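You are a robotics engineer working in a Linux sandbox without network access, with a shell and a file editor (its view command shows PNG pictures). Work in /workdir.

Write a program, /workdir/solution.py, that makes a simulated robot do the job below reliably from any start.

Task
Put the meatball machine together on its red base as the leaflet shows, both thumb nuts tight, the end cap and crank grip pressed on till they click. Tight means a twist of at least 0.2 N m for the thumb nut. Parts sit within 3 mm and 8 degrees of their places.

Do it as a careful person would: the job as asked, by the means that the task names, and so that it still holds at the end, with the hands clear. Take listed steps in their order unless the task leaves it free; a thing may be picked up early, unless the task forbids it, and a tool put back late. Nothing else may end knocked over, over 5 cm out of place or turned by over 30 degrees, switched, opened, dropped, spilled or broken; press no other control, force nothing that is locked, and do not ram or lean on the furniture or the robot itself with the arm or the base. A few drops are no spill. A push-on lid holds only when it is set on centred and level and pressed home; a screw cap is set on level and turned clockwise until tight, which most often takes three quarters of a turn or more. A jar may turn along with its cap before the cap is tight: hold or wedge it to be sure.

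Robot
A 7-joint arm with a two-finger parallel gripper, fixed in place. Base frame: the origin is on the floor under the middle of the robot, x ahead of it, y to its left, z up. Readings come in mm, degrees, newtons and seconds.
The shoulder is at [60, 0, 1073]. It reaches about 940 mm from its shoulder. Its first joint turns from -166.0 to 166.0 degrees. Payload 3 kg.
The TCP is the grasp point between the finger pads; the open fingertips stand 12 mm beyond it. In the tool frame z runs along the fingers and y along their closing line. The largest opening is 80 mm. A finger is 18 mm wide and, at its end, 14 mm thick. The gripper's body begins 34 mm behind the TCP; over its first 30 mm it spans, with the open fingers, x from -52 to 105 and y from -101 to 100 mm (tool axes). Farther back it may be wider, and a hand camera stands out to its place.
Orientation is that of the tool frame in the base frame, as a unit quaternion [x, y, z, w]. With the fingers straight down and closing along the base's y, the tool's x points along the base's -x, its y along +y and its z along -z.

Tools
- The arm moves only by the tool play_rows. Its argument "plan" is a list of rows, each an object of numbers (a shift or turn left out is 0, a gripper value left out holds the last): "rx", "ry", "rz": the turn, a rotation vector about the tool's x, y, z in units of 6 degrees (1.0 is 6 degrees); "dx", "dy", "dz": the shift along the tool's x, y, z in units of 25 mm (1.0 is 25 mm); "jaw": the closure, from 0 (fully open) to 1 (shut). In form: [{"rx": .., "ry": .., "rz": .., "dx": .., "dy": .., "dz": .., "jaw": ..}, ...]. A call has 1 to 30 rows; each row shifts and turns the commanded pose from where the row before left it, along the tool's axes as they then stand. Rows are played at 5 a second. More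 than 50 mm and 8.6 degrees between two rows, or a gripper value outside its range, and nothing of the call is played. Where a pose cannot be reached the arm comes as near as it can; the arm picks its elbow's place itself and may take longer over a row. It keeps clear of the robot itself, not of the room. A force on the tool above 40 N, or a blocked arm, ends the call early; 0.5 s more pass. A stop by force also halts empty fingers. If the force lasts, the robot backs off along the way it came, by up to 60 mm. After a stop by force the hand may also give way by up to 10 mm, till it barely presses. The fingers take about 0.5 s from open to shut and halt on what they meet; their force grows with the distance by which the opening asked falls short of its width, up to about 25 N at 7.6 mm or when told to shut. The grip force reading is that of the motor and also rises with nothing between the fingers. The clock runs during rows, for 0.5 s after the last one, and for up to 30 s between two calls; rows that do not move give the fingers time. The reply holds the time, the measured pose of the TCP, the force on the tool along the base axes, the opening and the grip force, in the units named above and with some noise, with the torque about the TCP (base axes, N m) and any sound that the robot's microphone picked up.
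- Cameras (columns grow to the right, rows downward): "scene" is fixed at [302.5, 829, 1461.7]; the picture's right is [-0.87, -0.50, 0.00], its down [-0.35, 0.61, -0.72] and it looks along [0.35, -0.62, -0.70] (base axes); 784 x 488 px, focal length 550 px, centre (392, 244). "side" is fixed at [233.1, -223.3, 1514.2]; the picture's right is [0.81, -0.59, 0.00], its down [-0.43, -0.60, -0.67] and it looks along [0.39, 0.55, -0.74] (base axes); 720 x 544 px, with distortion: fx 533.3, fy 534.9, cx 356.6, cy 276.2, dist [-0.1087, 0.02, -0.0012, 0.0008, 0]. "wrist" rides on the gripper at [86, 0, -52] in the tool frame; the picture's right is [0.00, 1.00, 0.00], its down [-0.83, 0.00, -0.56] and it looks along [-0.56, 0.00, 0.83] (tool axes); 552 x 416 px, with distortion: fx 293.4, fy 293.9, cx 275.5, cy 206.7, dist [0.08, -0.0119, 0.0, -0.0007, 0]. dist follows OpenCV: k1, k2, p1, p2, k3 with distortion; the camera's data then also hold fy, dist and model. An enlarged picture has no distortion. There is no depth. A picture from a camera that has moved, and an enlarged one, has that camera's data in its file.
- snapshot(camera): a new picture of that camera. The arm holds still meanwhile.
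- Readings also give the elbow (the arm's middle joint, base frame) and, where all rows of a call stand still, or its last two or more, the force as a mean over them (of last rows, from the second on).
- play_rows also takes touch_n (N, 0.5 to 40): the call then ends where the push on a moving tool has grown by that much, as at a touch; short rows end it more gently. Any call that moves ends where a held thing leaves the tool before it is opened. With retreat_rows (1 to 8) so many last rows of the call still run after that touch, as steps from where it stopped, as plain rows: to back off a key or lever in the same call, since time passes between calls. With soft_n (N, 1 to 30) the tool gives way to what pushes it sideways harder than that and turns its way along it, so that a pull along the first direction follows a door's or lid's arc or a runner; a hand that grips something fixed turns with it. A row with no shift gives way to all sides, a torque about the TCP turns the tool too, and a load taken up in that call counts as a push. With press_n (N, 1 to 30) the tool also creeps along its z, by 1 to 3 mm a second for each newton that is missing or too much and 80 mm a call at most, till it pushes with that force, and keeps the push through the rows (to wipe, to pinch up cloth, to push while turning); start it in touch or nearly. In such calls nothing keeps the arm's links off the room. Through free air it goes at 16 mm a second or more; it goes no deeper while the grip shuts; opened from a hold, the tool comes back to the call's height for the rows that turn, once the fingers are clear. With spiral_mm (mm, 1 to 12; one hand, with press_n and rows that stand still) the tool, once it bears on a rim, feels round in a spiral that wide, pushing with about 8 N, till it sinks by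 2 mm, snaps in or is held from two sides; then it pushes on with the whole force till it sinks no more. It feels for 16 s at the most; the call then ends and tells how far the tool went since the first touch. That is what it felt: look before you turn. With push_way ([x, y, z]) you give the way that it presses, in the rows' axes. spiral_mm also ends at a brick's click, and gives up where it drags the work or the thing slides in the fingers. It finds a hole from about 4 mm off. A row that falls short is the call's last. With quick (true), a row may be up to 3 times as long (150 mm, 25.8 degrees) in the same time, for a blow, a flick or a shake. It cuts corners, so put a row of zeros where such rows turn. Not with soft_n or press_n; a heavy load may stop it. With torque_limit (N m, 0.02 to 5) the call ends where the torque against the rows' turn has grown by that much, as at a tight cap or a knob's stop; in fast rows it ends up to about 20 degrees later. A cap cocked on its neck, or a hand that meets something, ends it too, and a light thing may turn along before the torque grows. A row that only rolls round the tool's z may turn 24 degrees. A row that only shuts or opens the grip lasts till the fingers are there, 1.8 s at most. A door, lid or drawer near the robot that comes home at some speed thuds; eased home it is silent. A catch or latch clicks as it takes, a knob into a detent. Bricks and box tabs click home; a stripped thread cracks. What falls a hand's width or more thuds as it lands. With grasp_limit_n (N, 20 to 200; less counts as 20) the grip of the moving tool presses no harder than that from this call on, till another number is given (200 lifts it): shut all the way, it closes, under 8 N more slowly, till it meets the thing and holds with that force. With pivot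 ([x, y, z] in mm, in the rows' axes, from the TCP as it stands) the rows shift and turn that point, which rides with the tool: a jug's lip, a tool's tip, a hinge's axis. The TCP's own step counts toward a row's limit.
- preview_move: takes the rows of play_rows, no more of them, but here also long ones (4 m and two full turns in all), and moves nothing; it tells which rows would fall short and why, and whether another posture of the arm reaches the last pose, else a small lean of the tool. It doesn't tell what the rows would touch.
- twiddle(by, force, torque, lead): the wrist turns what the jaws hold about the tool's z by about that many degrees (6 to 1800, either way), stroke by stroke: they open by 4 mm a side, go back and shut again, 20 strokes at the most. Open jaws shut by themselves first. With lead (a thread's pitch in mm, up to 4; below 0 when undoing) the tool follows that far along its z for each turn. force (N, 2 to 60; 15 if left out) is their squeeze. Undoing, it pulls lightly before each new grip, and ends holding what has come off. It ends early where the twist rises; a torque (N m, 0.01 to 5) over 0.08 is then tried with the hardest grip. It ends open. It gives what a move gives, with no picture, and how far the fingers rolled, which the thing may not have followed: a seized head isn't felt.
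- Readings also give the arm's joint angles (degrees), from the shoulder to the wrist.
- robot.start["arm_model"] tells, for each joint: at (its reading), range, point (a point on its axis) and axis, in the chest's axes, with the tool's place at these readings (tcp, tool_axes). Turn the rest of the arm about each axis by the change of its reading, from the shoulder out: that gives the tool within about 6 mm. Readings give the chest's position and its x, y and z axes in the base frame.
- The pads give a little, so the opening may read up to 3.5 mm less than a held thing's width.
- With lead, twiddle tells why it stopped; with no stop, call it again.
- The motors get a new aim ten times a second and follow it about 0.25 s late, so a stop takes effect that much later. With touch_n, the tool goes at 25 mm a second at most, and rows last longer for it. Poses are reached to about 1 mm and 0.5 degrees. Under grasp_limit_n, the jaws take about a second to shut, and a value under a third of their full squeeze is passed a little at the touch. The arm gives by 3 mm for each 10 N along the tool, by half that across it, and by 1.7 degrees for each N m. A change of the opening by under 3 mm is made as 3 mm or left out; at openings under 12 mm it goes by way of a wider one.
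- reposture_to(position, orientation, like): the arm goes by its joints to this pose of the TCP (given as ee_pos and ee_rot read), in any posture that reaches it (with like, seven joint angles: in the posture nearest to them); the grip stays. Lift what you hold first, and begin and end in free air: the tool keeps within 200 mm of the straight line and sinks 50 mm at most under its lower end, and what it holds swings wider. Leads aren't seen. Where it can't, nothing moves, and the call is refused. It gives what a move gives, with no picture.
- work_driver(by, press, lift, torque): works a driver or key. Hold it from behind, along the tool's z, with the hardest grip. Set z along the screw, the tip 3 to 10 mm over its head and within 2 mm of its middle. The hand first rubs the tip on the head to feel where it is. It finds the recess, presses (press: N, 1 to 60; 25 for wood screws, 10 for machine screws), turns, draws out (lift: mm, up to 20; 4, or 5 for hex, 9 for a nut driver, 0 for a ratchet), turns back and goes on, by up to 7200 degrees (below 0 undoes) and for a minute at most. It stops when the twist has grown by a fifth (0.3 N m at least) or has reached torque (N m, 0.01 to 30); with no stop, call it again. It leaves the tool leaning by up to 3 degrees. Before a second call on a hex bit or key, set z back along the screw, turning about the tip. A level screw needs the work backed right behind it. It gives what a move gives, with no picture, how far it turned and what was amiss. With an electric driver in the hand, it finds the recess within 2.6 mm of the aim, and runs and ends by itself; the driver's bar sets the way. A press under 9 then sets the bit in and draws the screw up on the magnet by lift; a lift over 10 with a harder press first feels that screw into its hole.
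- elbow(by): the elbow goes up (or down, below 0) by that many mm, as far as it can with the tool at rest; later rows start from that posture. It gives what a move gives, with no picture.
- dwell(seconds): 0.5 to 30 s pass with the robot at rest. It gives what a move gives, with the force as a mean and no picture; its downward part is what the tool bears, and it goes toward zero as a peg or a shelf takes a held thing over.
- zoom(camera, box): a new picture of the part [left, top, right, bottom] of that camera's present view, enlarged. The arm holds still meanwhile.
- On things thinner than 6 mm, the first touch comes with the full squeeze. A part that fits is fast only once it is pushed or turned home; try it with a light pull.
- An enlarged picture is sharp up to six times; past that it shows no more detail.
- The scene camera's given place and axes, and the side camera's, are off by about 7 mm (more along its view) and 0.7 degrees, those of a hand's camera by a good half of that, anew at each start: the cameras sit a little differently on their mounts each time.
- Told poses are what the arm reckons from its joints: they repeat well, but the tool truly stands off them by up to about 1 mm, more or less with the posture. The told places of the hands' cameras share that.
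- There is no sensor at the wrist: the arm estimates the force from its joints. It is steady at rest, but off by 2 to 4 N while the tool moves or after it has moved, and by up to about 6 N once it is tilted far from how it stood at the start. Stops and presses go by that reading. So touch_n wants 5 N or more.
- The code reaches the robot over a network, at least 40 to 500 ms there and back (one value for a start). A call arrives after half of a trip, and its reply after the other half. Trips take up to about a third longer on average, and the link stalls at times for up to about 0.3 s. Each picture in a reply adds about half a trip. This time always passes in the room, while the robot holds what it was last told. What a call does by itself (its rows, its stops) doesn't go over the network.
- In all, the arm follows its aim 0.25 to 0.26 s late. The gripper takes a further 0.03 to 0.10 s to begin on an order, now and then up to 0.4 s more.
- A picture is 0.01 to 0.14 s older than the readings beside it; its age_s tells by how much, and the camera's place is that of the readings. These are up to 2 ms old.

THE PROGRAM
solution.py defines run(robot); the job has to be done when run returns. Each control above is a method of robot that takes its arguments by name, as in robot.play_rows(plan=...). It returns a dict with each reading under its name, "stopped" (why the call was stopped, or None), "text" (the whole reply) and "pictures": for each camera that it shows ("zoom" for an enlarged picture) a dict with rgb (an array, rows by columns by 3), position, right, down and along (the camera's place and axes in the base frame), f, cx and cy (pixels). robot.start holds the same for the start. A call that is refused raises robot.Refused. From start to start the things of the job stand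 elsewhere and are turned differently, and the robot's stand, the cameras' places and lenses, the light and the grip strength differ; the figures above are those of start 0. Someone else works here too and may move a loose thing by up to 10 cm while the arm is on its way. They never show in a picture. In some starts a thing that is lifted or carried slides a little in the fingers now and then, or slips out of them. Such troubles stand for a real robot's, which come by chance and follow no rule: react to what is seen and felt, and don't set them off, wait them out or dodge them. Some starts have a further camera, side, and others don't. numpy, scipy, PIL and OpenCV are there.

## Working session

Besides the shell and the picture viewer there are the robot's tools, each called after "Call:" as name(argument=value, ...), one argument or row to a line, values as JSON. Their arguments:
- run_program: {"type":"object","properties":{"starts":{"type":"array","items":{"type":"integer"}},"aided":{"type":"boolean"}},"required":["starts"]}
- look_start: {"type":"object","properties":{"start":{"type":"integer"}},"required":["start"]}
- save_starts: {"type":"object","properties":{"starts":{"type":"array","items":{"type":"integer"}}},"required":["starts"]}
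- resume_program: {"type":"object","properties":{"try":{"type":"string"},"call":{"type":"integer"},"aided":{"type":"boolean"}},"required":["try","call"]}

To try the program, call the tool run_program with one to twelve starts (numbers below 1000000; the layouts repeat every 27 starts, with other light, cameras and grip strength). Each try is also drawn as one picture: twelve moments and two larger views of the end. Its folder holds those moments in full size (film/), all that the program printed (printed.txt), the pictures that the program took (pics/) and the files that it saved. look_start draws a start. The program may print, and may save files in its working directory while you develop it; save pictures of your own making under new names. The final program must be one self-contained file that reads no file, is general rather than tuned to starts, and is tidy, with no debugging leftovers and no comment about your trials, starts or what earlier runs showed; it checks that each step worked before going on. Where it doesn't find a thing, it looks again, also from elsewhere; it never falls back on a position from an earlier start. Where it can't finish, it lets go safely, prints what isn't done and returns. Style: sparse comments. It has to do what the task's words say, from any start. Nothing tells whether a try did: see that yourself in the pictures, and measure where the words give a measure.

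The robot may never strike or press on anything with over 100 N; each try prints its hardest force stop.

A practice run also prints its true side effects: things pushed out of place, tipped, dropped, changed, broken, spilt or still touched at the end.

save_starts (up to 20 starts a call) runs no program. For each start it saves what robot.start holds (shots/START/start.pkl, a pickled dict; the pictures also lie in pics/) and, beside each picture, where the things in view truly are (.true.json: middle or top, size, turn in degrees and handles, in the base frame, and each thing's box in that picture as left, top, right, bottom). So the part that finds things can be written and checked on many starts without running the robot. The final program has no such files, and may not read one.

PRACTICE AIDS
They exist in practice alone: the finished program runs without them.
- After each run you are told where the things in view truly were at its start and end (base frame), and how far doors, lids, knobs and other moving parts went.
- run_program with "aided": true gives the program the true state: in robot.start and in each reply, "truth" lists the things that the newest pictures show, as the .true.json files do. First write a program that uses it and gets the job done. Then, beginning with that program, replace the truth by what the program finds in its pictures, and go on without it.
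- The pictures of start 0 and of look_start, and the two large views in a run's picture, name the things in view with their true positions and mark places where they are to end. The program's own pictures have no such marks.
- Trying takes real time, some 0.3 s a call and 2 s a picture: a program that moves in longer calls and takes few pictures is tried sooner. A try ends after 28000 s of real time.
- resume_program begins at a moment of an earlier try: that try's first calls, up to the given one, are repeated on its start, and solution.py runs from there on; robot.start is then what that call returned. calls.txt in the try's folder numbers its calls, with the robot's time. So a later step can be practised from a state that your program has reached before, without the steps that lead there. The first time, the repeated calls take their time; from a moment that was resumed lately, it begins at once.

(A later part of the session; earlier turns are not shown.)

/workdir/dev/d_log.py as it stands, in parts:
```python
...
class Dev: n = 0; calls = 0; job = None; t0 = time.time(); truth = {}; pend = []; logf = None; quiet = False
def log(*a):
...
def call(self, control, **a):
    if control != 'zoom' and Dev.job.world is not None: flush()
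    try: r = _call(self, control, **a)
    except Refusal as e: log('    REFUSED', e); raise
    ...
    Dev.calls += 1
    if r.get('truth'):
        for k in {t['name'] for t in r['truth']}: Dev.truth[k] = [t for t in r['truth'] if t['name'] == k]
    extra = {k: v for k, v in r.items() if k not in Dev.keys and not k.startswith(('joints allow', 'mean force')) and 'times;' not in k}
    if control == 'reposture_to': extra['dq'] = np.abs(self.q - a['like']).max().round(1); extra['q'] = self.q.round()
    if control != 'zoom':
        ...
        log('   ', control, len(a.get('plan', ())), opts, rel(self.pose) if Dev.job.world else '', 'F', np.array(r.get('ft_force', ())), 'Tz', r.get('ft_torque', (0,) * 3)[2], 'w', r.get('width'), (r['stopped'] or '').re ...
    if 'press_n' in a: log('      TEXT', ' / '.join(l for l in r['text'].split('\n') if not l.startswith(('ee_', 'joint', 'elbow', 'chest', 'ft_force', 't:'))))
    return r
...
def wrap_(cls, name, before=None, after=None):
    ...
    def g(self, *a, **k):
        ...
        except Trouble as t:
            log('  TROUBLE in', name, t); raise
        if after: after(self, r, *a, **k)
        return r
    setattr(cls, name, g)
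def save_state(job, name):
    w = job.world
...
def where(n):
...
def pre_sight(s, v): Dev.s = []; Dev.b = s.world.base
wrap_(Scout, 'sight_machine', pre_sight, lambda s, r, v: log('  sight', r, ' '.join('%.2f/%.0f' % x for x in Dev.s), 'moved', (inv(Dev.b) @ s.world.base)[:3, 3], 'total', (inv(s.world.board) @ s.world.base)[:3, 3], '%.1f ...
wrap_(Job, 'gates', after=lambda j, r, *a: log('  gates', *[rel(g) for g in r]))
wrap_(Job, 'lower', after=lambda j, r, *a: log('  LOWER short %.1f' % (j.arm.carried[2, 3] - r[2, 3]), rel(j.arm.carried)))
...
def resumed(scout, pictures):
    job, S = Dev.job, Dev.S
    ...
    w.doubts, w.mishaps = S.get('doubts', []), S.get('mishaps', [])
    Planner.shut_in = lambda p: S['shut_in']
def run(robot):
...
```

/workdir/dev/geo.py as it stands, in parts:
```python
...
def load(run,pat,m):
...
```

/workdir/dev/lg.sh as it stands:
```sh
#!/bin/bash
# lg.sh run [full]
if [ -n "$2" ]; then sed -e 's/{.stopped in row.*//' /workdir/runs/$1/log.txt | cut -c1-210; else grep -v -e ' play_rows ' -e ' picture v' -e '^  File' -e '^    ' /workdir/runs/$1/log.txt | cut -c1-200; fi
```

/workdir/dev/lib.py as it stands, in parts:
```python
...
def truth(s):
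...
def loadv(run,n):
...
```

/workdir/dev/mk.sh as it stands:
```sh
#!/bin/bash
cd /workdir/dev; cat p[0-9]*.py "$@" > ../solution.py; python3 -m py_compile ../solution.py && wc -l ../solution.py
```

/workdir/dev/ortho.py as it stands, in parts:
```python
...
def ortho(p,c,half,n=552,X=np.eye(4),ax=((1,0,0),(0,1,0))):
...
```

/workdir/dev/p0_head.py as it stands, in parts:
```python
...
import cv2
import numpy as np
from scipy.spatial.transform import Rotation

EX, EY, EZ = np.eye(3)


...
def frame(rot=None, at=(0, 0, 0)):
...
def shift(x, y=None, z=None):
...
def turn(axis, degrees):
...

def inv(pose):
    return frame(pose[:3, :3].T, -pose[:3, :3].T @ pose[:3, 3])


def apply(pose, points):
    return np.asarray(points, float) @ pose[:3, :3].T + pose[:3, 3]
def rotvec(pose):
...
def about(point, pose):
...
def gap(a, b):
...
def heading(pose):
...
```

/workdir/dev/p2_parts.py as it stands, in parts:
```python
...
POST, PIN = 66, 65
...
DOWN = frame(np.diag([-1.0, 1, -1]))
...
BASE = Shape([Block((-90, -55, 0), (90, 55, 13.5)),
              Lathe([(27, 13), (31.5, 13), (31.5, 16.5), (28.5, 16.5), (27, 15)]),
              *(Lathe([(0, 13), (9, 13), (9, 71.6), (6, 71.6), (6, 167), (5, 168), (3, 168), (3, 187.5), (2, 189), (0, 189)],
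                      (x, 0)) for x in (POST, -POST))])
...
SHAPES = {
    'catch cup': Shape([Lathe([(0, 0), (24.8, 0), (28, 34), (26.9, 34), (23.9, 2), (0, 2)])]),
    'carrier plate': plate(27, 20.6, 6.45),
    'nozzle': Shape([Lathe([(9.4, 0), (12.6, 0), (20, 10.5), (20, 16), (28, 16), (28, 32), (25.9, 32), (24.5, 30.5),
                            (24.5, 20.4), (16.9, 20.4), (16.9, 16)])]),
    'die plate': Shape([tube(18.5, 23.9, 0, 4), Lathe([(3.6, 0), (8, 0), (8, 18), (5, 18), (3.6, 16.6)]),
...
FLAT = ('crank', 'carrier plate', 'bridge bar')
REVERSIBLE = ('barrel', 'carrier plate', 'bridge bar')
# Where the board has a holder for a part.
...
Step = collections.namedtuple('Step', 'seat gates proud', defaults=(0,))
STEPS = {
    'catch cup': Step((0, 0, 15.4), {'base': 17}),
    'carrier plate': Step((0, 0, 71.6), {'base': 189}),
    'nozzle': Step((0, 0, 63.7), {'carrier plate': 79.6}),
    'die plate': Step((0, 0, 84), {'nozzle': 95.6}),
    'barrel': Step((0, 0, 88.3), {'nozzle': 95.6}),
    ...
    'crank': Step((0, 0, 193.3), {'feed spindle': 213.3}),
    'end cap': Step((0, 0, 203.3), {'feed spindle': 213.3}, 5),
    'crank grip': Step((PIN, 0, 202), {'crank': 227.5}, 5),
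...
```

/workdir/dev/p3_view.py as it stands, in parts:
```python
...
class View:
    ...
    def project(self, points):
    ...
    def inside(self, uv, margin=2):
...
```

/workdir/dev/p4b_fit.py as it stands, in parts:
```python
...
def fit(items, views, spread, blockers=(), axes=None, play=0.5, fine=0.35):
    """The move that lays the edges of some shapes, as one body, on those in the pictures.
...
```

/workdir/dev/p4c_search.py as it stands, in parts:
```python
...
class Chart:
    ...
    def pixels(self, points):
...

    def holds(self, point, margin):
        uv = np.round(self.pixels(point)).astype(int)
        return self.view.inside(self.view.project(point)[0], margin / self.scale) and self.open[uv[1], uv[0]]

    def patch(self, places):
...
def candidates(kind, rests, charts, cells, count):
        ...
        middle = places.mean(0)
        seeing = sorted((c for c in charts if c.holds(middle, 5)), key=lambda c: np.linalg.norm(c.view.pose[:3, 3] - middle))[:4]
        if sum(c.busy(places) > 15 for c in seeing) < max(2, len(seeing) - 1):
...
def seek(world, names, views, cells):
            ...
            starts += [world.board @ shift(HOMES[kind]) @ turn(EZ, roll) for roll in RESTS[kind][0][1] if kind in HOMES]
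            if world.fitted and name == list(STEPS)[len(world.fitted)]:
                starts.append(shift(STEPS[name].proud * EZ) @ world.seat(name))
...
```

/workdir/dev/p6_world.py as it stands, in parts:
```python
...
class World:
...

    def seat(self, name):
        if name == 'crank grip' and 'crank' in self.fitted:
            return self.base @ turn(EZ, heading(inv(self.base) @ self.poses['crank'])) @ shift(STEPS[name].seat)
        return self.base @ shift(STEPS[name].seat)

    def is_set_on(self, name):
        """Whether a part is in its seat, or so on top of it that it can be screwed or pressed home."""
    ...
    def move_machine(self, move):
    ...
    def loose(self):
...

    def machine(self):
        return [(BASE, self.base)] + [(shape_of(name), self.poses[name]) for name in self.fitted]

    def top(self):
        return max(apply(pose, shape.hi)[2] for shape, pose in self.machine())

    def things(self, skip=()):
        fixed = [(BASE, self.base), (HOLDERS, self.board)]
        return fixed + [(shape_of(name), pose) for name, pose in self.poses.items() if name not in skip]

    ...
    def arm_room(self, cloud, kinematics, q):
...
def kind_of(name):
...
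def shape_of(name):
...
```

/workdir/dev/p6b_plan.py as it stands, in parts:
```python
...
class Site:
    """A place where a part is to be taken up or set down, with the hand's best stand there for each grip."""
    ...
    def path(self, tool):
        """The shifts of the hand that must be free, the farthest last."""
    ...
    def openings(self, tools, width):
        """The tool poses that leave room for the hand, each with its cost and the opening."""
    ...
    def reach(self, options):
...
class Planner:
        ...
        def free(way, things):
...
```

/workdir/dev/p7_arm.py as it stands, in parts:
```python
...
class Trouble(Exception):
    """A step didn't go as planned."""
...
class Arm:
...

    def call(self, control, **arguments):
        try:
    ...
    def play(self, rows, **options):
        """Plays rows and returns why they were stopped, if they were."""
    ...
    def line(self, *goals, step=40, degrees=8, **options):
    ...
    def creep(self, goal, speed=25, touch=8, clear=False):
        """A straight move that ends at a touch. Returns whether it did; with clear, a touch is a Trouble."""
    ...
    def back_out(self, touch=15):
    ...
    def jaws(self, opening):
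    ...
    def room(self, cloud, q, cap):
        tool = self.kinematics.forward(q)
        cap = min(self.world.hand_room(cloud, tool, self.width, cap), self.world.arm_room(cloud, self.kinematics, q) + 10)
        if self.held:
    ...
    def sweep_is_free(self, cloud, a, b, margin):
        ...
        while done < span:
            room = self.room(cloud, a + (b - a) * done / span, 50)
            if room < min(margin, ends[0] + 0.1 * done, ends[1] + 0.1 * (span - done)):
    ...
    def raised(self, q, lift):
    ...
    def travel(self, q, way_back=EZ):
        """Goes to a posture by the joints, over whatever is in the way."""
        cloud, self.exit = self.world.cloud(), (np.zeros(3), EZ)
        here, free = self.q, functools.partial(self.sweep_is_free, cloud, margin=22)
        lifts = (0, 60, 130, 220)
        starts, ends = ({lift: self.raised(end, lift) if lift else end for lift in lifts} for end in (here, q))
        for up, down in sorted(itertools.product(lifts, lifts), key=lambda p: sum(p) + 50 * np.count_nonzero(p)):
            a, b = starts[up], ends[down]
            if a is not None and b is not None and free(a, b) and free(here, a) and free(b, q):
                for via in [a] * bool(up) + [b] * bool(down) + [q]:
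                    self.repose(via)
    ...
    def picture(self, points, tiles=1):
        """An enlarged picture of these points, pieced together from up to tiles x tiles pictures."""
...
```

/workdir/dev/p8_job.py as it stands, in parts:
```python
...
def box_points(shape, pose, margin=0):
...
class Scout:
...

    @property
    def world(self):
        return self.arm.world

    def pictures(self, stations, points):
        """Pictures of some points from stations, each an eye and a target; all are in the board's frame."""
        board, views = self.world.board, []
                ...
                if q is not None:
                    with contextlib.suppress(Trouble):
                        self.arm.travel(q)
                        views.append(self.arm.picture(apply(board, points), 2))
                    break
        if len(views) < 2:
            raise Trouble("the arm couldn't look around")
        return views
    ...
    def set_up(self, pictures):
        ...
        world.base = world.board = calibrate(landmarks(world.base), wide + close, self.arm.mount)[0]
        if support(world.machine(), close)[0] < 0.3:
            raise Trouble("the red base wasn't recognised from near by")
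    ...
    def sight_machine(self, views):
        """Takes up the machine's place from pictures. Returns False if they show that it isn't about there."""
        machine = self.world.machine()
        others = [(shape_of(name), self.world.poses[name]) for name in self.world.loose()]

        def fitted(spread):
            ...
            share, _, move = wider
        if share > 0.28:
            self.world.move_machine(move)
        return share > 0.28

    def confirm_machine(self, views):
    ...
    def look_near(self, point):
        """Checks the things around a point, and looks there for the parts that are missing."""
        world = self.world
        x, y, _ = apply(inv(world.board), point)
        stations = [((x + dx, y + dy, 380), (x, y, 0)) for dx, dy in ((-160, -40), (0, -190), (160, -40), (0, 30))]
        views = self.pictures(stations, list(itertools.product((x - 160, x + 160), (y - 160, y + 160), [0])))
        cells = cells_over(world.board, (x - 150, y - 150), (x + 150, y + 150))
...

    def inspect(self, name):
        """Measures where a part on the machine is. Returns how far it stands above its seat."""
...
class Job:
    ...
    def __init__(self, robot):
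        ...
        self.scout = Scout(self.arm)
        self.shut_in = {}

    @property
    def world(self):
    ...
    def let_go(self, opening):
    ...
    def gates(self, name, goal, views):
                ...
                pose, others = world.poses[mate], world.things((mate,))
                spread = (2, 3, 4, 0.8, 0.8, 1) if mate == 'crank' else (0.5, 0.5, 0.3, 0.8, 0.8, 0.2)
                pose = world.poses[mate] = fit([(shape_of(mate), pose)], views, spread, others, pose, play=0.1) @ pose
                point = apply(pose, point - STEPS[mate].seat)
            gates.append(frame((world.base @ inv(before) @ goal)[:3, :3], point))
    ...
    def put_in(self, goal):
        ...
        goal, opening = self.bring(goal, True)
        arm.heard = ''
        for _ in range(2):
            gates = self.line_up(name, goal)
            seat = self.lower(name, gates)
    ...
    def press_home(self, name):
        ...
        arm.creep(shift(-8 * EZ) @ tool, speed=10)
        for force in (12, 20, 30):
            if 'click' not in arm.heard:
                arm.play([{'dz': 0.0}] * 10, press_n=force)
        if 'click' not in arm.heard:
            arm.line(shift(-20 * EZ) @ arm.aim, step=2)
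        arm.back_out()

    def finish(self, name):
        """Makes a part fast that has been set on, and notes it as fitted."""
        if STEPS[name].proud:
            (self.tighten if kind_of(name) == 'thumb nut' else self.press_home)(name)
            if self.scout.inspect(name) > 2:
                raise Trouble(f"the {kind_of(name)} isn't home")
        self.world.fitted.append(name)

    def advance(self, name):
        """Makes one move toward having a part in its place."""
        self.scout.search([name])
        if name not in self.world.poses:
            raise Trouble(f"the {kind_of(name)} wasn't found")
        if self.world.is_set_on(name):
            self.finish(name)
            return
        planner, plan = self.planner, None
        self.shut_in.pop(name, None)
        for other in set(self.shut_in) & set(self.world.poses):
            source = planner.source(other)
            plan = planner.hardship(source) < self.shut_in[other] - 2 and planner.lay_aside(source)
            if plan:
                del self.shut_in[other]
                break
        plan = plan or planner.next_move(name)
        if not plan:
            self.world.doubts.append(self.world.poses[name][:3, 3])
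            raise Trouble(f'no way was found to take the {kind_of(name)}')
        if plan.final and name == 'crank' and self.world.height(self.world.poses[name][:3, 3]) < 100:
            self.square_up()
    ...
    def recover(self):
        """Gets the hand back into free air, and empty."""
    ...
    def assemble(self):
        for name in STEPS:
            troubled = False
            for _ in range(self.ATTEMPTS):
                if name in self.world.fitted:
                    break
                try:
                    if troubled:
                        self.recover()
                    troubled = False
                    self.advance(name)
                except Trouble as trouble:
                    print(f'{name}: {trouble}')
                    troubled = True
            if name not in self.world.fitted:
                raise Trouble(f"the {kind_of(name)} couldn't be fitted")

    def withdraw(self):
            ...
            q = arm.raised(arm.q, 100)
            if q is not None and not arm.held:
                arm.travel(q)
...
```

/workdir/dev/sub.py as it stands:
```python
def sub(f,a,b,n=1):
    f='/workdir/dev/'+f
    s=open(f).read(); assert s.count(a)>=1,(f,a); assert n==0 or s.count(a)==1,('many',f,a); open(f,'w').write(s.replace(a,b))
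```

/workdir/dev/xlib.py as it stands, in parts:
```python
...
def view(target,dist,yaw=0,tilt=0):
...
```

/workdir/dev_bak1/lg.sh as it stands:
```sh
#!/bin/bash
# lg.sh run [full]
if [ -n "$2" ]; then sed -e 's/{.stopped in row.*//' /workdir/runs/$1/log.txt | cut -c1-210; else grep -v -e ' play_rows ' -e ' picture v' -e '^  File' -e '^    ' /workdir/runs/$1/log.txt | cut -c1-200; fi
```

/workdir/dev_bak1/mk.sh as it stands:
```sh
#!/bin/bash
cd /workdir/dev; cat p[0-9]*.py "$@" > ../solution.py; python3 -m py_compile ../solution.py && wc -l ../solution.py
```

View /workdir/runs/017_start5/film.png

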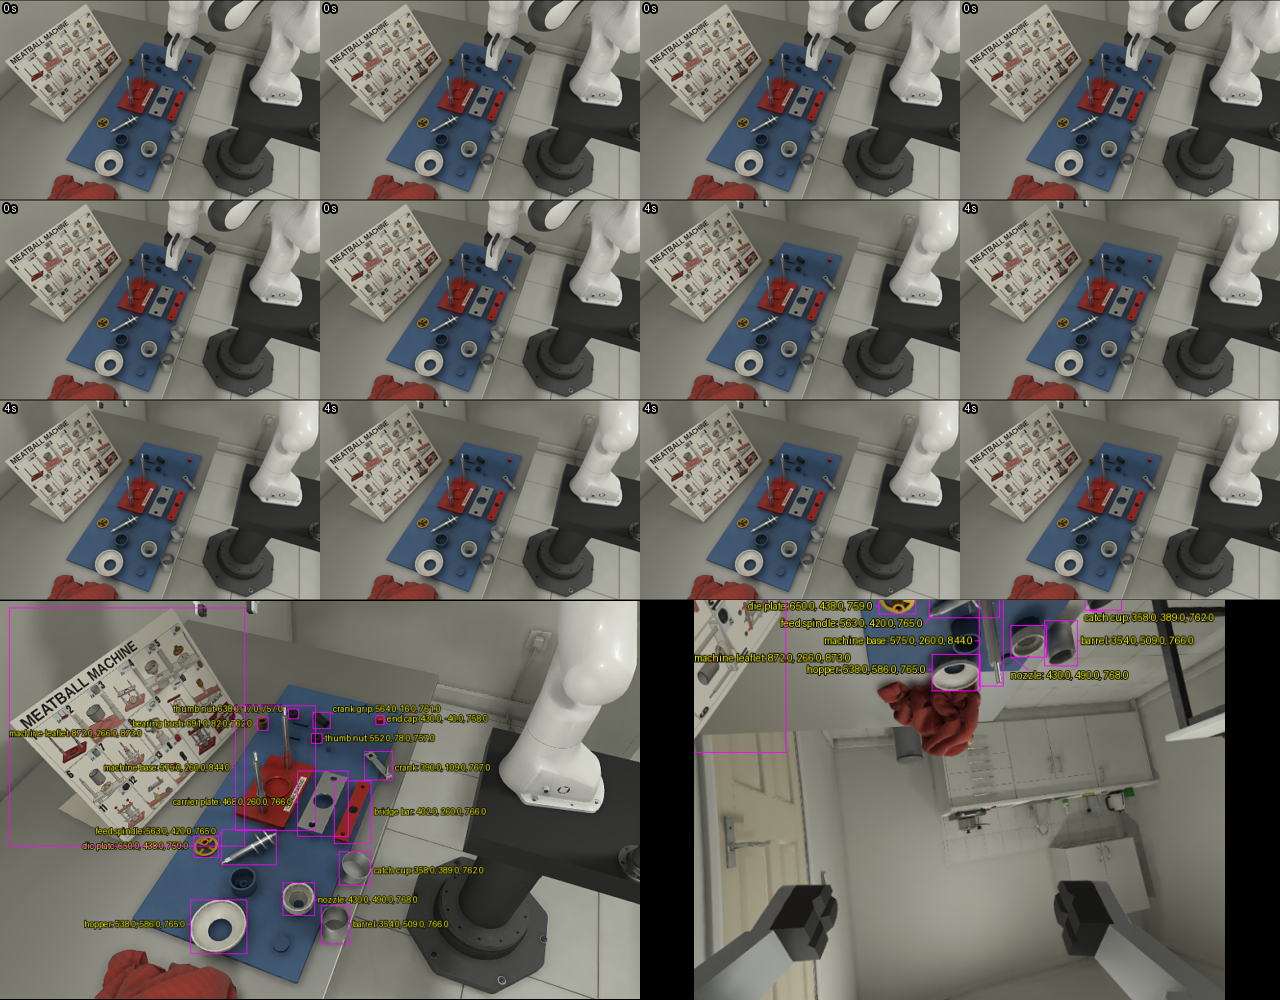

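```bash
cd /workdir; dev/lg.sh 016_start5 | awk -F'[[ ]' '$2>636' | grep -v reposture | head -70; tail -20 runs/016_start5/log.txt | cut -c1-200
```

```text
[639 1201s/2006]   grasped w 21.3 force 31.1
[640 1201s/2007]   hold q 68 68 moved [-0.4 -0.5  0.3] rot [ 0.2 -0.1  0. ] (82.7 -12.5 237.9 | 0.1 -0.3 yaw 89) err [-0.8  1.1 -0.3] tilt 0
[642 1206s/2014]   brought, open 37 (65.4 0.3 281.9 | 0.1 0.1 yaw 75) q [  22.    3.   -2.  121.    0.   56. -145.]
[643 1206s/2015]   hold q 67 67 moved [ 0.6 -0.6  0.5] rot [0.2 0.8 0. ] (64.3 1.0 240.7 | 0.2 -0.8 yaw -180) err [-1.2 -0.8 -0.5] tilt 0
[643 1206s/2016]   sight True 0.39/3253 0.39/3242 moved [-0.3 -0.7  0.1] total [-0.3 -0.2 -0.3] 0.3
[643 1206s/2016]   gates (69.5 -2.9 224.4 | 0.0 0.0 yaw 180)
[645 1209s/2021]   hold q 66 66 moved [0.5 0.2 0.2] rot [-0.3  0.2  0. ] (69.5 -1.8 231.4 | -0.3 -0.3 yaw -180) err [-0.5 -0.3 -0.7] tilt 1
[645 1209s/2023]   sight True 0.37/4970 0.37/4964 moved [-0.2 -0.2 -0.1] total [-0.5 -0.5 -0.4] 0.3
[645 1209s/2023]   gates (72.5 -5.6 221.2 | 0.1 0.1 yaw 180)
[647 1213s/2028]   hold q 67 67 moved [-0.1  0.1 -0.2] rot [-0.1 -0.2  0. ] (72.4 -5.7 227.9 | 0.1 0.1 yaw 179) err [-0.8 -0.3 -1.1] tilt 1
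[647 1213s/2030]   sight True 0.34/3392 0.35/3362 moved [-0.5 -0.5  0.1] total [-1.  -0.9 -0.3] 0.3
[647 1213s/2030]   gates (76.0 -4.8 222.4 | 0.2 0.3 yaw 179)
[649 1216s/2034]   hold q 66 66 moved [ 0.   0.  -0.1] rot [ 0.  -0.3  0. ] (75.8 -4.4 228.6 | 0.3 0.4 yaw -180) err [-0.6 -0.3 -0.8] tilt 1
[649 1216s/2036]   sight True 0.33/3394 0.33/3394 moved [-1.6 -1.1  0.2] total [-2.6 -2.1 -0.1] 0.4
[649 1216s/2036]   gates (94.6 -8.6 219.5 | 0.7 0.8 yaw 179)
[652 1221s/2042]   hold q 66 66 moved [ 0.2 -0.1  0.3] rot [ 0.1  0.1 -0. ] (94.5 -8.3 225.5 | 0.0 0.3 yaw 179) err [-1.  -0.1 -1.2] tilt 1
[655 1227s/2049]   LOWER short -2.5 (94.5 -8.0 196.7 | 0.0 0.3 yaw 179)
[658 1231s/2066]   sight False 0.20/3419 0.21/3421 moved [0. 0. 0.] total [-2.6 -2.1 -0.1] 0.4
[658 1231s/2066]   TROUBLE in inspect the machine has moved
[658 1231s/2066]   TROUBLE in advance the machine has moved
[658 1231s/2066] RECOVER
[659 1234s/2068]     dwell 0 {'seconds': 0.5} (95.2 -8.6 278.5 | 0.0 -0.8 yaw 75) F [-1.  -1.2 -0.7] Tz -0.1 w 37.2  {'stops so far': '1, the hardest at 46 N'}
[659 1234s/2068] ADVANCE crank grip grip force 0.1
[659 1234s/2068] LOOK NEAR [0. 0. 0.] missing []
[679 1253s/2096]   sight False 0.19/14070 0.19/14062 moved [0. 0. 0.] total [-2.6 -2.1 -0.1] 0.4
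[709 1288s/2145]   sight False 0.11/25055 0.11/24775 moved [0. 0. 0.] total [ 0.6 -0.  -0.1] -1.5
[709 1288s/2145]   TROUBLE in look_near the machine has moved
[709 1288s/2145]   TROUBLE in advance the machine has moved
[709 1288s/2145] RECOVER
[710 1299s/2153]     dwell 0 {'seconds': 0.5} (0.2 -209.7 368.0 | 3.9 3.7 yaw -80) F [ 1.  -2.7 -0.9] Tz 0.02 w 37.2  {'stops so far': '1, the hardest at 46 N'}
[710 1299s/2153] ADVANCE crank grip grip force 0.0
[710 1299s/2153] LOOK NEAR [0. 0. 0.] missing []
[730 1315s/2180]   sight False 0.11/18708 0.11/18741 moved [0. 0. 0.] total [ 0.6 -0.  -0.1] -1.5
[760 1350s/2228]   sight False 0.07/40500 0.07/40577 moved [0. 0. 0.] total [ 0.4 -0.1 -0.1] -4.3
[760 1350s/2228]   TROUBLE in look_near the machine has moved
[760 1350s/2228]   TROUBLE in advance the machine has moved
[760 1350s/2228] RECOVER
[761 1362s/2236]     dwell 0 {'seconds': 0.5} (21.7 -229.2 338.4 | 3.1 2.6 yaw -77) F [ 1.4 -1.2 -0.2] Tz 0.01 w 37.2  {'stops so far': '1, the hardest at 46 N'}
[761 1362s/2236] ADVANCE crank grip grip force 0.1
[761 1362s/2236] LOOK NEAR [0. 0. 0.] missing []
[781 1380s/2262]   sight False 0.08/25927 0.08/25840 moved [0. 0. 0.] total [ 0.4 -0.1 -0.1] -4.3
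[811 1415s/2311]   sight False 0.04/25289 0.04/24854 moved [0. 0. 0.] total [ 0.4 -0.1 -0.1] -12.2
[811 1415s/2311]   TROUBLE in look_near the machine has moved
[811 1415s/2311]   TROUBLE in advance the machine has moved
[811 1415s/2311] RECOVER
[812 1425s/2318]     dwell 0 {'seconds': 0.5} (116.8 -321.6 258.7 | 0.8 -2.0 yaw -69) F [-0.6 -3.6  1.9] Tz 0.03 w 37.2  {'stops so far': '1, the hardest at 46 N'}
[812 1425s/2318] ADVANCE crank grip grip force 0.1
[812 1425s/2318] LOOK NEAR [-0.  0.  0.] missing []
[832 1442s/2346]   sight False 0.05/9792 0.05/10309 moved [0. 0. 0.] total [ 0.4 -0.1 -0.1] -12.2
[862 1476s/2389]   sight True 0.00/0 moved [0. 0. 0.] total [ 0.4 -0.1 -0.1] -28.9
[862 1476s/2389] Traceback (most recent call last):
ValueError: window shape cannot be larger than input array shape
             ~^^^^^^^^^^^^^^^
  File "solution.py", line 1718, in look_near
    seek(world, world.missing(), views, cells)
    ~~~~^^^^^^^^^^^^^^^^^^^^^^^^^^^^^^^^^^^^^^
  File "solution.py", line 841, in seek
    starts = [pose for _, pose in candidates(kind, rests, charts, cells, count)]
                                  ~~~~~~~~~~^^^^^^^^^^^^^^^^^^^^^^^^^^^^^^^^^^^
  File "solution.py", line 821, in candidates
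    score = sum(c.scores(SHAPES[kind], some, places) for c in seeing) / (len(seeing) + 0.3)
            ~~~^^^^^^^^^^^^^^^^^^^^^^^^^^^^^^^^^^^^^^^^^^^^^^^^^^^^^^
  File "solution.py", line 821, in <genexpr>
    score = sum(c.scores(SHAPES[kind], some, places) for c in seeing) / (len(seeing) + 0.3)
                ~~~~~~~~^^^^^^^^^^^^^^^^^^^^^^^^^^^^
  File "solution.py", line 788, in scores
    windows = np.lib.stride_tricks.sliding_window_view(self.coloured, size[::-1], (1, 2))
    raise ValueError(
        'window shape cannot be larger than input array shape')
ValueError: window shape cannot be larger than input array shape
```

```bash
cd /workdir; cat > dev/t.py <<'E'
exec(open('/workdir/dev/lib.py').read())
def e(T): return '%.1e'%np.abs(T[:3,:3]@T[:3,:3].T-np.eye(3)).max()
for f in sorted(glob.glob('/workdir/runs/01[56]_start5/state*.pkl'))[-14:]:
    S=pickle.load(open(f,'rb')); print(f[-24:],e(S['base']),'crank',e(S['poses']['crank']),'aim',e(S['aim']))
for n in (8,11,12,13):
    v,w,m=loadv('016_start5',n); print(n,e(w.base),e(w.poses['crank']),(inv(w.board)@w.poses['crank'])[:3,3])
E
python3 dev/t.py
```

```text
015_start5/state0309.pkl 6.4e-14 crank 2.4e-15 aim 4.4e-16
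015_start5/state0394.pkl 5.7e-13 crank 2.4e-15 aim 1.1e-16
015_start5/state0418.pkl 1.6e-11 crank 2.4e-15 aim 5.6e-16
015_start5/state0485.pkl 1.4e-10 crank 2.4e-15 aim 4.4e-16
015_start5/state0522.pkl 1.1e-08 crank 1.2e-12 aim 6.7e-16
016_start5/state0522.pkl 1.1e-08 crank 1.2e-12 aim 6.7e-16
016_start5/state0544.pkl 3.0e-07 crank 2.9e-07 aim 1.1e-16
016_start5/state0555.pkl 2.8e-06 crank 2.7e-06 aim 2.2e-16
016_start5/state0579.pkl 7.4e-05 crank 1.7e-04 aim 2.2e-16
016_start5/state0610.pkl 2.2e-04 crank 3.2e-04 aim 1.0e-17
016_start5/state0659.pkl 5.6e-02 crank 6.5e-01 aim 2.2e-16
016_start5/state0710.pkl 1.8e-01 crank 8.3e-01 aim 6.7e-16
016_start5/state0761.pkl 6.3e-01 crank 1.6e+00 aim 7.8e-16
016_start5/state0812.pkl 3.5e+00 crank 6.1e+00 aim 2.2e-16
8 2.8e-06 2.7e-06 [  1.15   0.36 197.32]
11 2.8e-06 2.7e-06 [  1.15   0.36 197.32]
12 8.2e-06 2.5e-05 [  3.19   0.5  196.63]
13 2.5e-05 1.2e-04 [  3.13   0.36 197.17]
```

```bash
cd /workdir; cat > /tmp/e1.py <<'E'
import sys; sys.path.insert(0,'/workdir/dev')
from sub import sub
sub('p0_head.py','''def inv(pose):
    return frame(pose[:3, :3].T, -pose[:3, :3].T @ pose[:3, 3])


''','')
sub('p0_head.py','EX, EY, EZ = np.eye(3)\n','EX, EY, EZ = np.eye(3)\n')
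sub('p0_head.py','import numpy as np\n','import numpy as np\nfrom numpy.linalg import inv\n')
sub('p2_parts.py',"'end cap': Step((0, 0, 203.3), {'feed spindle': 213.3}, 5),","'end cap': Step((0, 0, 203.5), {'feed spindle': 213.3}, 2),")
sub('p2_parts.py',"REVERSIBLE = (","SWINGING = ('crank', 'crank grip')\nREVERSIBLE = (")
sub('p4c_search.py','''    def holds(self, point, margin):
        uv = np.round(self.pixels(point)).astype(int)
        return self.view.inside(self.view.project(point)[0], margin / self.scale) and self.open[uv[1], uv[0]]
''','''    def holds(self, places):
        middle = places.mean(0)
        u, v = np.round(self.pixels(middle)).astype(int)
        return (self.view.inside(self.view.project(middle)[0], 5 / self.scale) and self.open[v, u]
                and self.patch(places)[2].max() < 2 * self.PAD)
''')
sub('p4c_search.py','c.holds(middle, 5)','c.holds(places)')
sub('p4c_search.py',"name == list(STEPS)[len(world.fitted)]","name == world.due()")
sub('p6_world.py','''    def seat(self, name):
        if name == 'crank grip' and 'crank' in self.fitted:
            return self.base @ turn(EZ, heading(inv(self.base) @ self.poses['crank'])) @ shift(STEPS[name].seat)
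        return self.base @ shift(STEPS[name].seat)
''','''    def crank_turn(self):
        return heading(inv(self.base) @ self.poses['crank']) if 'crank' in self.fitted else 0

    def seat(self, name):
        return self.base @ turn(EZ, self.crank_turn() * (name in SWINGING)) @ shift(STEPS[name].seat)

    def due(self):
        """The part whose turn it is; once the cap holds the crank level, that includes a crank that has swung round."""
        if 'end cap' in self.fitted and abs(self.crank_turn()) > 5:
            return 'crank'
        return next((name for name in STEPS if name not in self.fitted), None)
''')
sub('p6_world.py','''    def machine(self):
        return [(BASE, self.base)] + [(shape_of(name), self.poses[name]) for name in self.fitted]

    def top(self):
        return max(apply(pose, shape.hi)[2] for shape, pose in self.machine())
''','''    def placed(self, names):
        return [(shape_of(name), self.poses[name]) for name in names]

    def top(self):
        return max(apply(pose, shape.hi)[2] for shape, pose in [(BASE, self.base)] + self.placed(self.fitted))
''')
sub('p6_world.py',"return fixed + [(shape_of(name), pose) for name, pose in self.poses.items() if name not in skip]","return fixed + self.placed(name for name in self.poses if name not in skip)")
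sub('p7_arm.py',"self.world.arm_room(cloud, self.kinematics, q) + 10)","2 * self.world.arm_room(cloud, self.kinematics, q))")
sub('p7_arm.py',"room = self.room(cloud, a + (b - a) * done / span, 50)","room = self.room(cloud, a + (b - a) * done / span, 60)")
sub('p7_arm.py','''        here, free = self.q, functools.partial(self.sweep_is_free, cloud, margin=22)
        lifts = (0, 60, 130, 220)
        starts, ends = ({lift: self.raised(end, lift) if lift else end for lift in lifts} for end in (here, q))
        for up, down in sorted(itertools.product(lifts, lifts), key=lambda p: sum(p) + 50 * np.count_nonzero(p)):
            a, b = starts[up], ends[down]
            if a is not None and b is not None and free(a, b) and free(here, a) and free(b, q):
''','''        here, lifts, free = self.q, (0, 60, 130, 220), functools.partial(self.sweep_is_free, cloud)
        starts, ends = ({lift: self.raised(end, lift) if lift else end for lift in lifts} for end in (here, q))
        routes = sorted(itertools.product(lifts, lifts), key=lambda p: sum(p) + 50 * np.count_nonzero(p))
        for margin, (up, down) in itertools.product((55, 35, 20), routes):
            a, b = starts[up], ends[down]
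            if a is not None and b is not None and free(a, b, margin) and free(here, a, 20) and free(b, q, 20):
''')
f='p8_job.py'
sub(f,"if support(world.machine(), close)[0] < 0.3:","if support([(BASE, world.base)], close)[0] < 0.3:")
sub(f,'''        machine = self.world.machine()
        others = [(shape_of(name), self.world.poses[name]) for name in self.world.loose()]
''','''        world = self.world
        still = [name for name in world.fitted if name not in SWINGING]
        machine, others = [(BASE, world.base)] + world.placed(still), world.things(still)[2:]
''')
sub(f,'''        if share > 0.28:
            self.world.move_machine(move)
        return share > 0.28
''','''        if share < 0.28:
            return False
        world.move_machine(move)
        return 'crank' not in world.fitted or self.sight_crank(views)

    def sight_crank(self, views):
        """Takes up how the crank stands, as it may sag or swing round. Returns False if it isn't to be seen."""
        world, shape = self.world, SHAPES['crank']
        seat, others = world.seat('crank'), world.things(SWINGING)

        def fitted(yaw):
            start = seat @ turn(EZ, yaw)
            blockers = others + [(SHAPES['crank grip'], start @ shift(PIN, 0, 9))] * ('crank grip' in world.fitted)
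            pose = fit([(shape, start)], views, (2, 3, 4, 0.8, 0.8, 1), blockers, start, play=0.1) @ start
            share, length = support([(shape, pose)], views, blockers)
            return share * length / (length + 15), length, pose

        share, length, pose = fitted(0)
        if length < 100:
            return True
        if share < 0.4:
            other = max((fitted(yaw) for yaw in range(8, 360, 8)), key=lambda f: f[0])
            share, _, pose = other if other[0] > share + 0.08 else (share, length, pose)
        if share > 0.28:
            move = pose @ inv(world.poses['crank'])
            world.poses.update({name: move @ world.poses[name] for name in SWINGING if name in world.fitted})
        return share > 0.28
''')
sub(f,'''                spread = (2, 3, 4, 0.8, 0.8, 1) if mate == 'crank' else (0.5, 0.5, 0.3, 0.8, 0.8, 0.2)
                pose = world.poses[mate] = fit([(shape_of(mate), pose)], views, spread, others, pose, play=0.1) @ pose
''','''                move = fit([(shape_of(mate), pose)], views, (0.5, 0.5, 0.3, 0.8, 0.8, 0.2), others, pose, play=0.1)
                pose = world.poses[mate] = move @ pose
''')
sub(f,'''        arm.heard = ''
        for _ in range(2):''','''        arm.heard = ''
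        self.askew.discard(name)
        for _ in range(2):''')
sub(f,'''        self.shut_in = {}
''','''        self.shut_in = {}
        self.askew = set()  # parts that look set on, but have to be set on anew
''')
sub(f,'''        for force in (12, 20, 30):
            if 'click' not in arm.heard:
                arm.play([{'dz': 0.0}] * 10, press_n=force)
        if 'click' not in arm.heard:
            arm.line(shift(-20 * EZ) @ arm.aim, step=2)
        arm.back_out()
''','''        for force in (12, 20, 30):
            if not arm.clicked:
                arm.play([{'dz': 0.0}] * 10, press_n=force)
        if not arm.clicked:
            arm.line(shift(-20 * EZ) @ arm.aim, step=2)
        arm.back_out()
        if not arm.clicked:
            self.askew.add(name)
            self.scout.inspect(name)
            raise Trouble(f"the {name} didn't click")

    def swing_crank(self):
        """Takes the crank's pin between the open fingers, and leads it round toward the right post."""
        arm, world = self.arm, self.world
        name, width, height = ('crank grip', 23, 36) if 'crank grip' in world.fitted else ('crank', 8, 32)
        arc = float(np.clip(-world.crank_turn(), -40, 40))
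        fork = shift(PIN * (name == 'crank'), 0, height) @ turn(EZ, arc / 2) @ DOWN
        site = Site(world, arm.kinematics, name, world.seat(name), 40 * EZ, False)
        stand = site.reach(site.openings(world.seat(name) @ fork @ np.array([turn(EZ, 0), turn(EZ, 180)]), width))
        if not stand:
            raise Trouble("the hand can't get over the crank")
        arm.jaws(stand.opening)
        arm.travel(stand.posture)
        before = world.seat(name)
        self.scout.look_at_crank()
        tool = world.seat(name) @ inv(before) @ stand.tool
        if gap(tool, stand.tool)[0] < 6:
            arm.creep(tool, speed=15, clear=True)
            arm.jaws(width + 5)
            turns = np.linspace(0, arc + math.copysign(2, arc), 8)
            points = [apply(about(world.base[:3, 3], turn(EZ, yaw)), tool[:3, 3]) for yaw in turns]
            arm.line(*(frame(tool[:3, :3], point) for point in points), step=3, touch_n=8)
            arm.jaws(stand.opening)
            arm.back_out()
            self.scout.look_at_crank()
''')
sub(f,'''    def inspect(self, name):''','''    def look_at_crank(self):
        self.confirm_machine([self.arm.picture(box_points(SHAPES['crank'], self.world.seat('crank'), 45))])

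    def inspect(self, name):''')
sub(f,'''            if self.scout.inspect(name) > 2:
                raise Trouble(f"the {kind_of(name)} isn't home")
''','''            if self.scout.inspect(name) > 2 and kind_of(name) == 'thumb nut':
                raise Trouble("the thumb nut isn't down on the bridge bar")
''')
sub(f,'''        if self.world.is_set_on(name):
''','''        if name in self.world.fitted:
            self.swing_crank()
            return
        if self.world.is_set_on(name) and name not in self.askew:
''')
sub(f,'''        for name in STEPS:
            troubled = False
            for _ in range(self.ATTEMPTS):
                if name in self.world.fitted:
                    break
                try:
                    if troubled:
                        self.recover()
                    troubled = False
                    self.advance(name)
                except Trouble as trouble:
                    print(f'{name}: {trouble}')
                    troubled = True
            if name not in self.world.fitted:
                raise Trouble(f"the {kind_of(name)} couldn't be fitted")
''','''        attempts, troubled = collections.Counter(), False
        while name := self.world.due():
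            attempts[name] += 1
            if attempts[name] > self.ATTEMPTS:
                raise Trouble(f"the {kind_of(name)} couldn't be fitted")
            try:
                if troubled:
                    self.recover()
                troubled = False
                self.advance(name)
            except Exception as trouble:
                print(f'{name}: {trouble}')
                troubled = True
            if 'pop' in self.arm.heard and 'end cap' in self.world.fitted:
                self.arm.heard = ''
                self.world.fitted.remove('end cap')
                self.world.doubts.append(self.world.base[:3, 3])
''')
sub(f,'''        with contextlib.suppress(Trouble):
            q = arm.raised(arm.q, 100)''','''        with contextlib.suppress(Trouble):
            if arm.held:
                arm.creep(shift(-self.world.height(arm.pose[:3, 3]) * EZ) @ arm.pose)
                self.let_go(arm.width + 10)
        with contextlib.suppress(Trouble):
            q = arm.raised(arm.q, 100)''')
sub(f,"if q is not None and not arm.held:","if q is not None and self.world:")
sub('p7_arm.py','''    def call(self, control''','''    @property
    def clicked(self):
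        """Whether something has snapped in, and not come off again."""
        return any(sound in self.heard for sound in ('snap', 'click'))

    def call(self, control''')
sub('p7_arm.py','''        """Whether something has snapped in, and not come off again."""
''','')
# dev log
sub('d_log.py',"not k.startswith(('joints allow', 'mean force'))","not k.startswith(('joints allow', 'mean force', 'stops so far', 'stopped in row'))")
sub('d_log.py',"""            log('  TROUBLE in', name, t); raise
""","""            log('  TROUBLE in', name, t); raise
        except Exception:
            if name in ('advance', 'recover'): log('CRASH', traceback.format_exc())
            raise
""")
sub('d_log.py',"wrap_(Job, 'gates',","wrap_(Scout, 'sight_crank', after=lambda s, r, v: log('  crank', r, where('crank'), [(t['yaw'], t['tilt']) for t in Dev.truth.get('crank', [])]))\nwrap_(Job, 'gates',")
sub('d_log.py',"' '.join('%.2f/%.0f' % x for x in Dev.s)","' '.join('%.2f/%.0f' % x for x in Dev.s[:4])")
sub('d_log.py',"""    Planner.shut_in = lambda""","""    def ortho(T): return frame(Rotation.from_matrix(T[:3, :3]).as_matrix(), T[:3, 3])
    w.base = ortho(w.base); w.poses = {n: ortho(T) for n, T in w.poses.items()}
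    Planner.shut_in = lambda""")
sub('d_log.py',"    if 'press_n' in a: log(","    if 0: log(")
E
python3 /tmp/e1.py; dev/mk.sh d_log.py; cat > dev/t.py <<'E'
exec(open('/workdir/dev/lib.py').read())
class A: pass
_s=support; L=[]
def support(*a): L.append(_s(*a)); return L[-1]
for n in (4,5,6,7,8,12,13,14,15,16,17,18,19,20):
    v,w,m=loadv('016_start5',n)
    a=A(); a.world=w; s=Scout(a); L.clear(); t=time.time()
    if 'crank grip' in w.fitted: print('!')
    r=s.sight_machine([v]); T=inv(w.base)@w.poses['crank']
    print(n,r,' '.join('%.2f/%.0f'%x for x in L[:3]),len(L),'%.2f'%max(x[0] for x in L[-44:]),T[:3,3],np.degrees(rotvec(T)),[(t['yaw']+90,t['tilt']) for t in m['truth']['crank']],'%.1fs'%(time.time()-t))
E
python3 dev/t.py
```

```text
2334 ../solution.py
4 True 0.46/2089 0.53/468 2 0.53 [ -0.67  -0.5  193.95] [ 0.66  3.72 -0.26] [(0.0, 5)] 0.2s
5 True 0.45/1112 0.54/396 2 0.54 [ -0.64  -0.26 194.02] [-0.43  3.67  0.05] [(0.0, 5)] 0.2s
6 True 0.46/2104 0.51/414 2 0.51 [ -0.66  -0.57 193.72] [ 0.76  3.65 -0.32] [(0.0, 5)] 0.2s
7 True 0.52/1533 0.55/375 2 0.55 [ -0.03   0.23 193.45] [ 1.19  2.2  -0.78] [(0.0, 5)] 0.3s
8 True 0.52/1636 0.57/375 2 0.57 [ -0.58   0.99 193.34] [ 0.23 -0.17 -0.3 ] [(0.0, 1)] 0.3s
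12 True 0.46/1851 0.34/222 0.17/288 46 0.52 [ -0.61  -0.1  194.72] [  1.58  -3.73 -23.44] [(-24.0, 2)] 0.9s
13 True 0.49/1019 0.38/204 0.18/240 46 0.45 [ -0.37  -0.   194.66] [  0.84  -1.43 -25.9 ] [(-24.0, 2)] 0.9s
14 True 0.44/1917 0.44/1909 0.23/243 47 0.31 [ -0.47  -0.37 195.38] [ -0.2   -1.92 -23.7 ] [(-24.0, 2)] 1.2s
15 True 0.52/2485 0.25/285 0.14/276 46 0.63 [ -1.28   0.1  192.99] [ -1.32  -2.08 -24.42] [(-24.0, 2)] 1.0s
16 True 0.44/3416 0.44/3417 0.22/384 47 0.45 [ -0.27   0.33 193.35] [  0.56  -0.19 -23.4 ] [(-24.0, 2)] 0.9s
17 True 0.48/2937 0.20/408 0.16/414 46 0.65 [ -1.09  -0.57 195.33] [  1.03  -2.73 -23.94] [(-24.0, 2)] 0.9s
18 True 0.49/1525 0.20/384 0.20/360 46 0.49 [ -1.66  -0.63 193.5 ] [ -0.37   2.91 -26.02] [(-24.0, 2)] 1.0s
19 True 0.42/1451 0.42/1451 0.19/414 47 0.59 [ -0.37  -0.26 194.39] [ -0.13   1.18 -25.1 ] [(-24.0, 2)] 1.1s
20 True 0.43/1474 0.43/1477 0.14/321 47 0.59 [ -0.41  -0.57 193.34] [  0.55  -1.6  -24.62] [(-24.0, 2)] 1.4s
```

```bash
cd /workdir; python3 - <<'E'
import sys; sys.path.insert(0,'/workdir/dev')
from sub import sub
sub('p8_job.py',"        if share < 0.4:\n            other","        if share < 0.46:\n            other")
E
cat > dev/d_exp.py <<'E'
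_withdraw = Job.withdraw
def withdraw(self):
    if self.world.due() is None:
        import inspect, textwrap
        src = open('solution.py').read()
        src = src[src.index('    def swing_crank'):src.index('    def finish')].replace('-world.crank_turn()', '25').replace('swing_crank', 'swing_off')
        exec(textwrap.dedent(src), globals())
        log('TEST SWING'); swing_off(self); self.assemble()
    _withdraw(self)
Job.withdraw = withdraw
E
dev/mk.sh d_log.py d_exp.py
```

```text
2344 ../solution.py
```

Call:
resume_program(
  try="015_start5",
  call=522,
  aided=true,
)

```text
start 5: the program ran to its end; ended at 1253 s after 137 calls; force stops 0; side effects: none; picture: runs/018_start5/film.png
truly, at the start (base frame, mm): catch cup middle [358.0, 389.0, 762.0], turned 106.0 degrees; carrier plate middle [468.0, 260.0, 766.0], turned -90.0 degrees; nozzle middle [430.0, 490.0, 768.0], turned -90.0 degrees; die plate middle [650.0, 438.0, 759.0], turned 82.0 degrees; barrel middle [354.0, 509.0, 766.0], turned -37.0 degrees; feed spindle middle [563.0, 420.0, 765.0], turned 143.0 degrees; hopper middle [538.0, 586.0, 765.0], turned -174.0 degrees; bridge bar middle [402.0, 260.0, 766.0], turned -90.0 degrees; bearing bush middle [691.0, 82.0, 762.0], turned -157.0 degrees; crank middle [390.0, 109.0, 767.0], turned 141.0 degrees; thumb nut middle [552.0, 78.0, 757.0], turned 101.0 degrees; thumb nut middle [638.0, 17.0, 757.0], turned 123.0 degrees; end cap middle [430.0, -40.0, 758.0], turned -90.0 degrees; crank grip middle [564.0, 16.0, 761.0], turned 66.0 degrees; machine base middle [575.0, 260.0, 844.0], turned -90.0 degrees; blue work board middle [540.0, 260.0, 760.0], turned -90.0 degrees
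truly, at the end (base frame, mm): catch cup middle [575.0, 261.0, 783.0], turned 177.0 degrees; carrier plate middle [575.0, 260.0, 826.0], turned 90.0 degrees; nozzle middle [576.0, 260.0, 830.0], turned -134.0 degrees; barrel middle [576.0, 260.0, 865.0], turned 8.0 degrees; feed spindle middle [576.0, 260.0, 904.0], turned -92.0 degrees; hopper middle [577.0, 261.0, 898.0], turned -35.0 degrees; bridge bar middle [575.0, 260.0, 922.0], turned 90.0 degrees; bearing bush middle [576.0, 260.0, 932.0], turned -110.0 degrees; crank middle [576.0, 226.0, 959.0], turned -91.0 degrees; thumb nut middle [575.0, 194.0, 933.0], turned 57.0 degrees; thumb nut middle [574.0, 326.0, 933.0], turned 46.0 degrees; end cap middle [576.0, 259.0, 963.0], turned -17.0 degrees; crank grip middle [575.0, 193.0, 971.0], turned -5.0 degrees; machine base middle [575.0, 260.0, 844.0], turned -90.0 degrees; blue work board middle [540.0, 260.0, 760.0], turned -90.0 degrees; machine leaflet middle [872.0, 266.0, 873.0], turned -98.0 degrees
end cap: the move was stopped: stopped in row 2: the force on the tool changed by as much as was asked; the commanded pose now lies on the row's line, as far along as the tool got
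The machine is put together.
fitted 14 robot 1253 s, real 621 s
```

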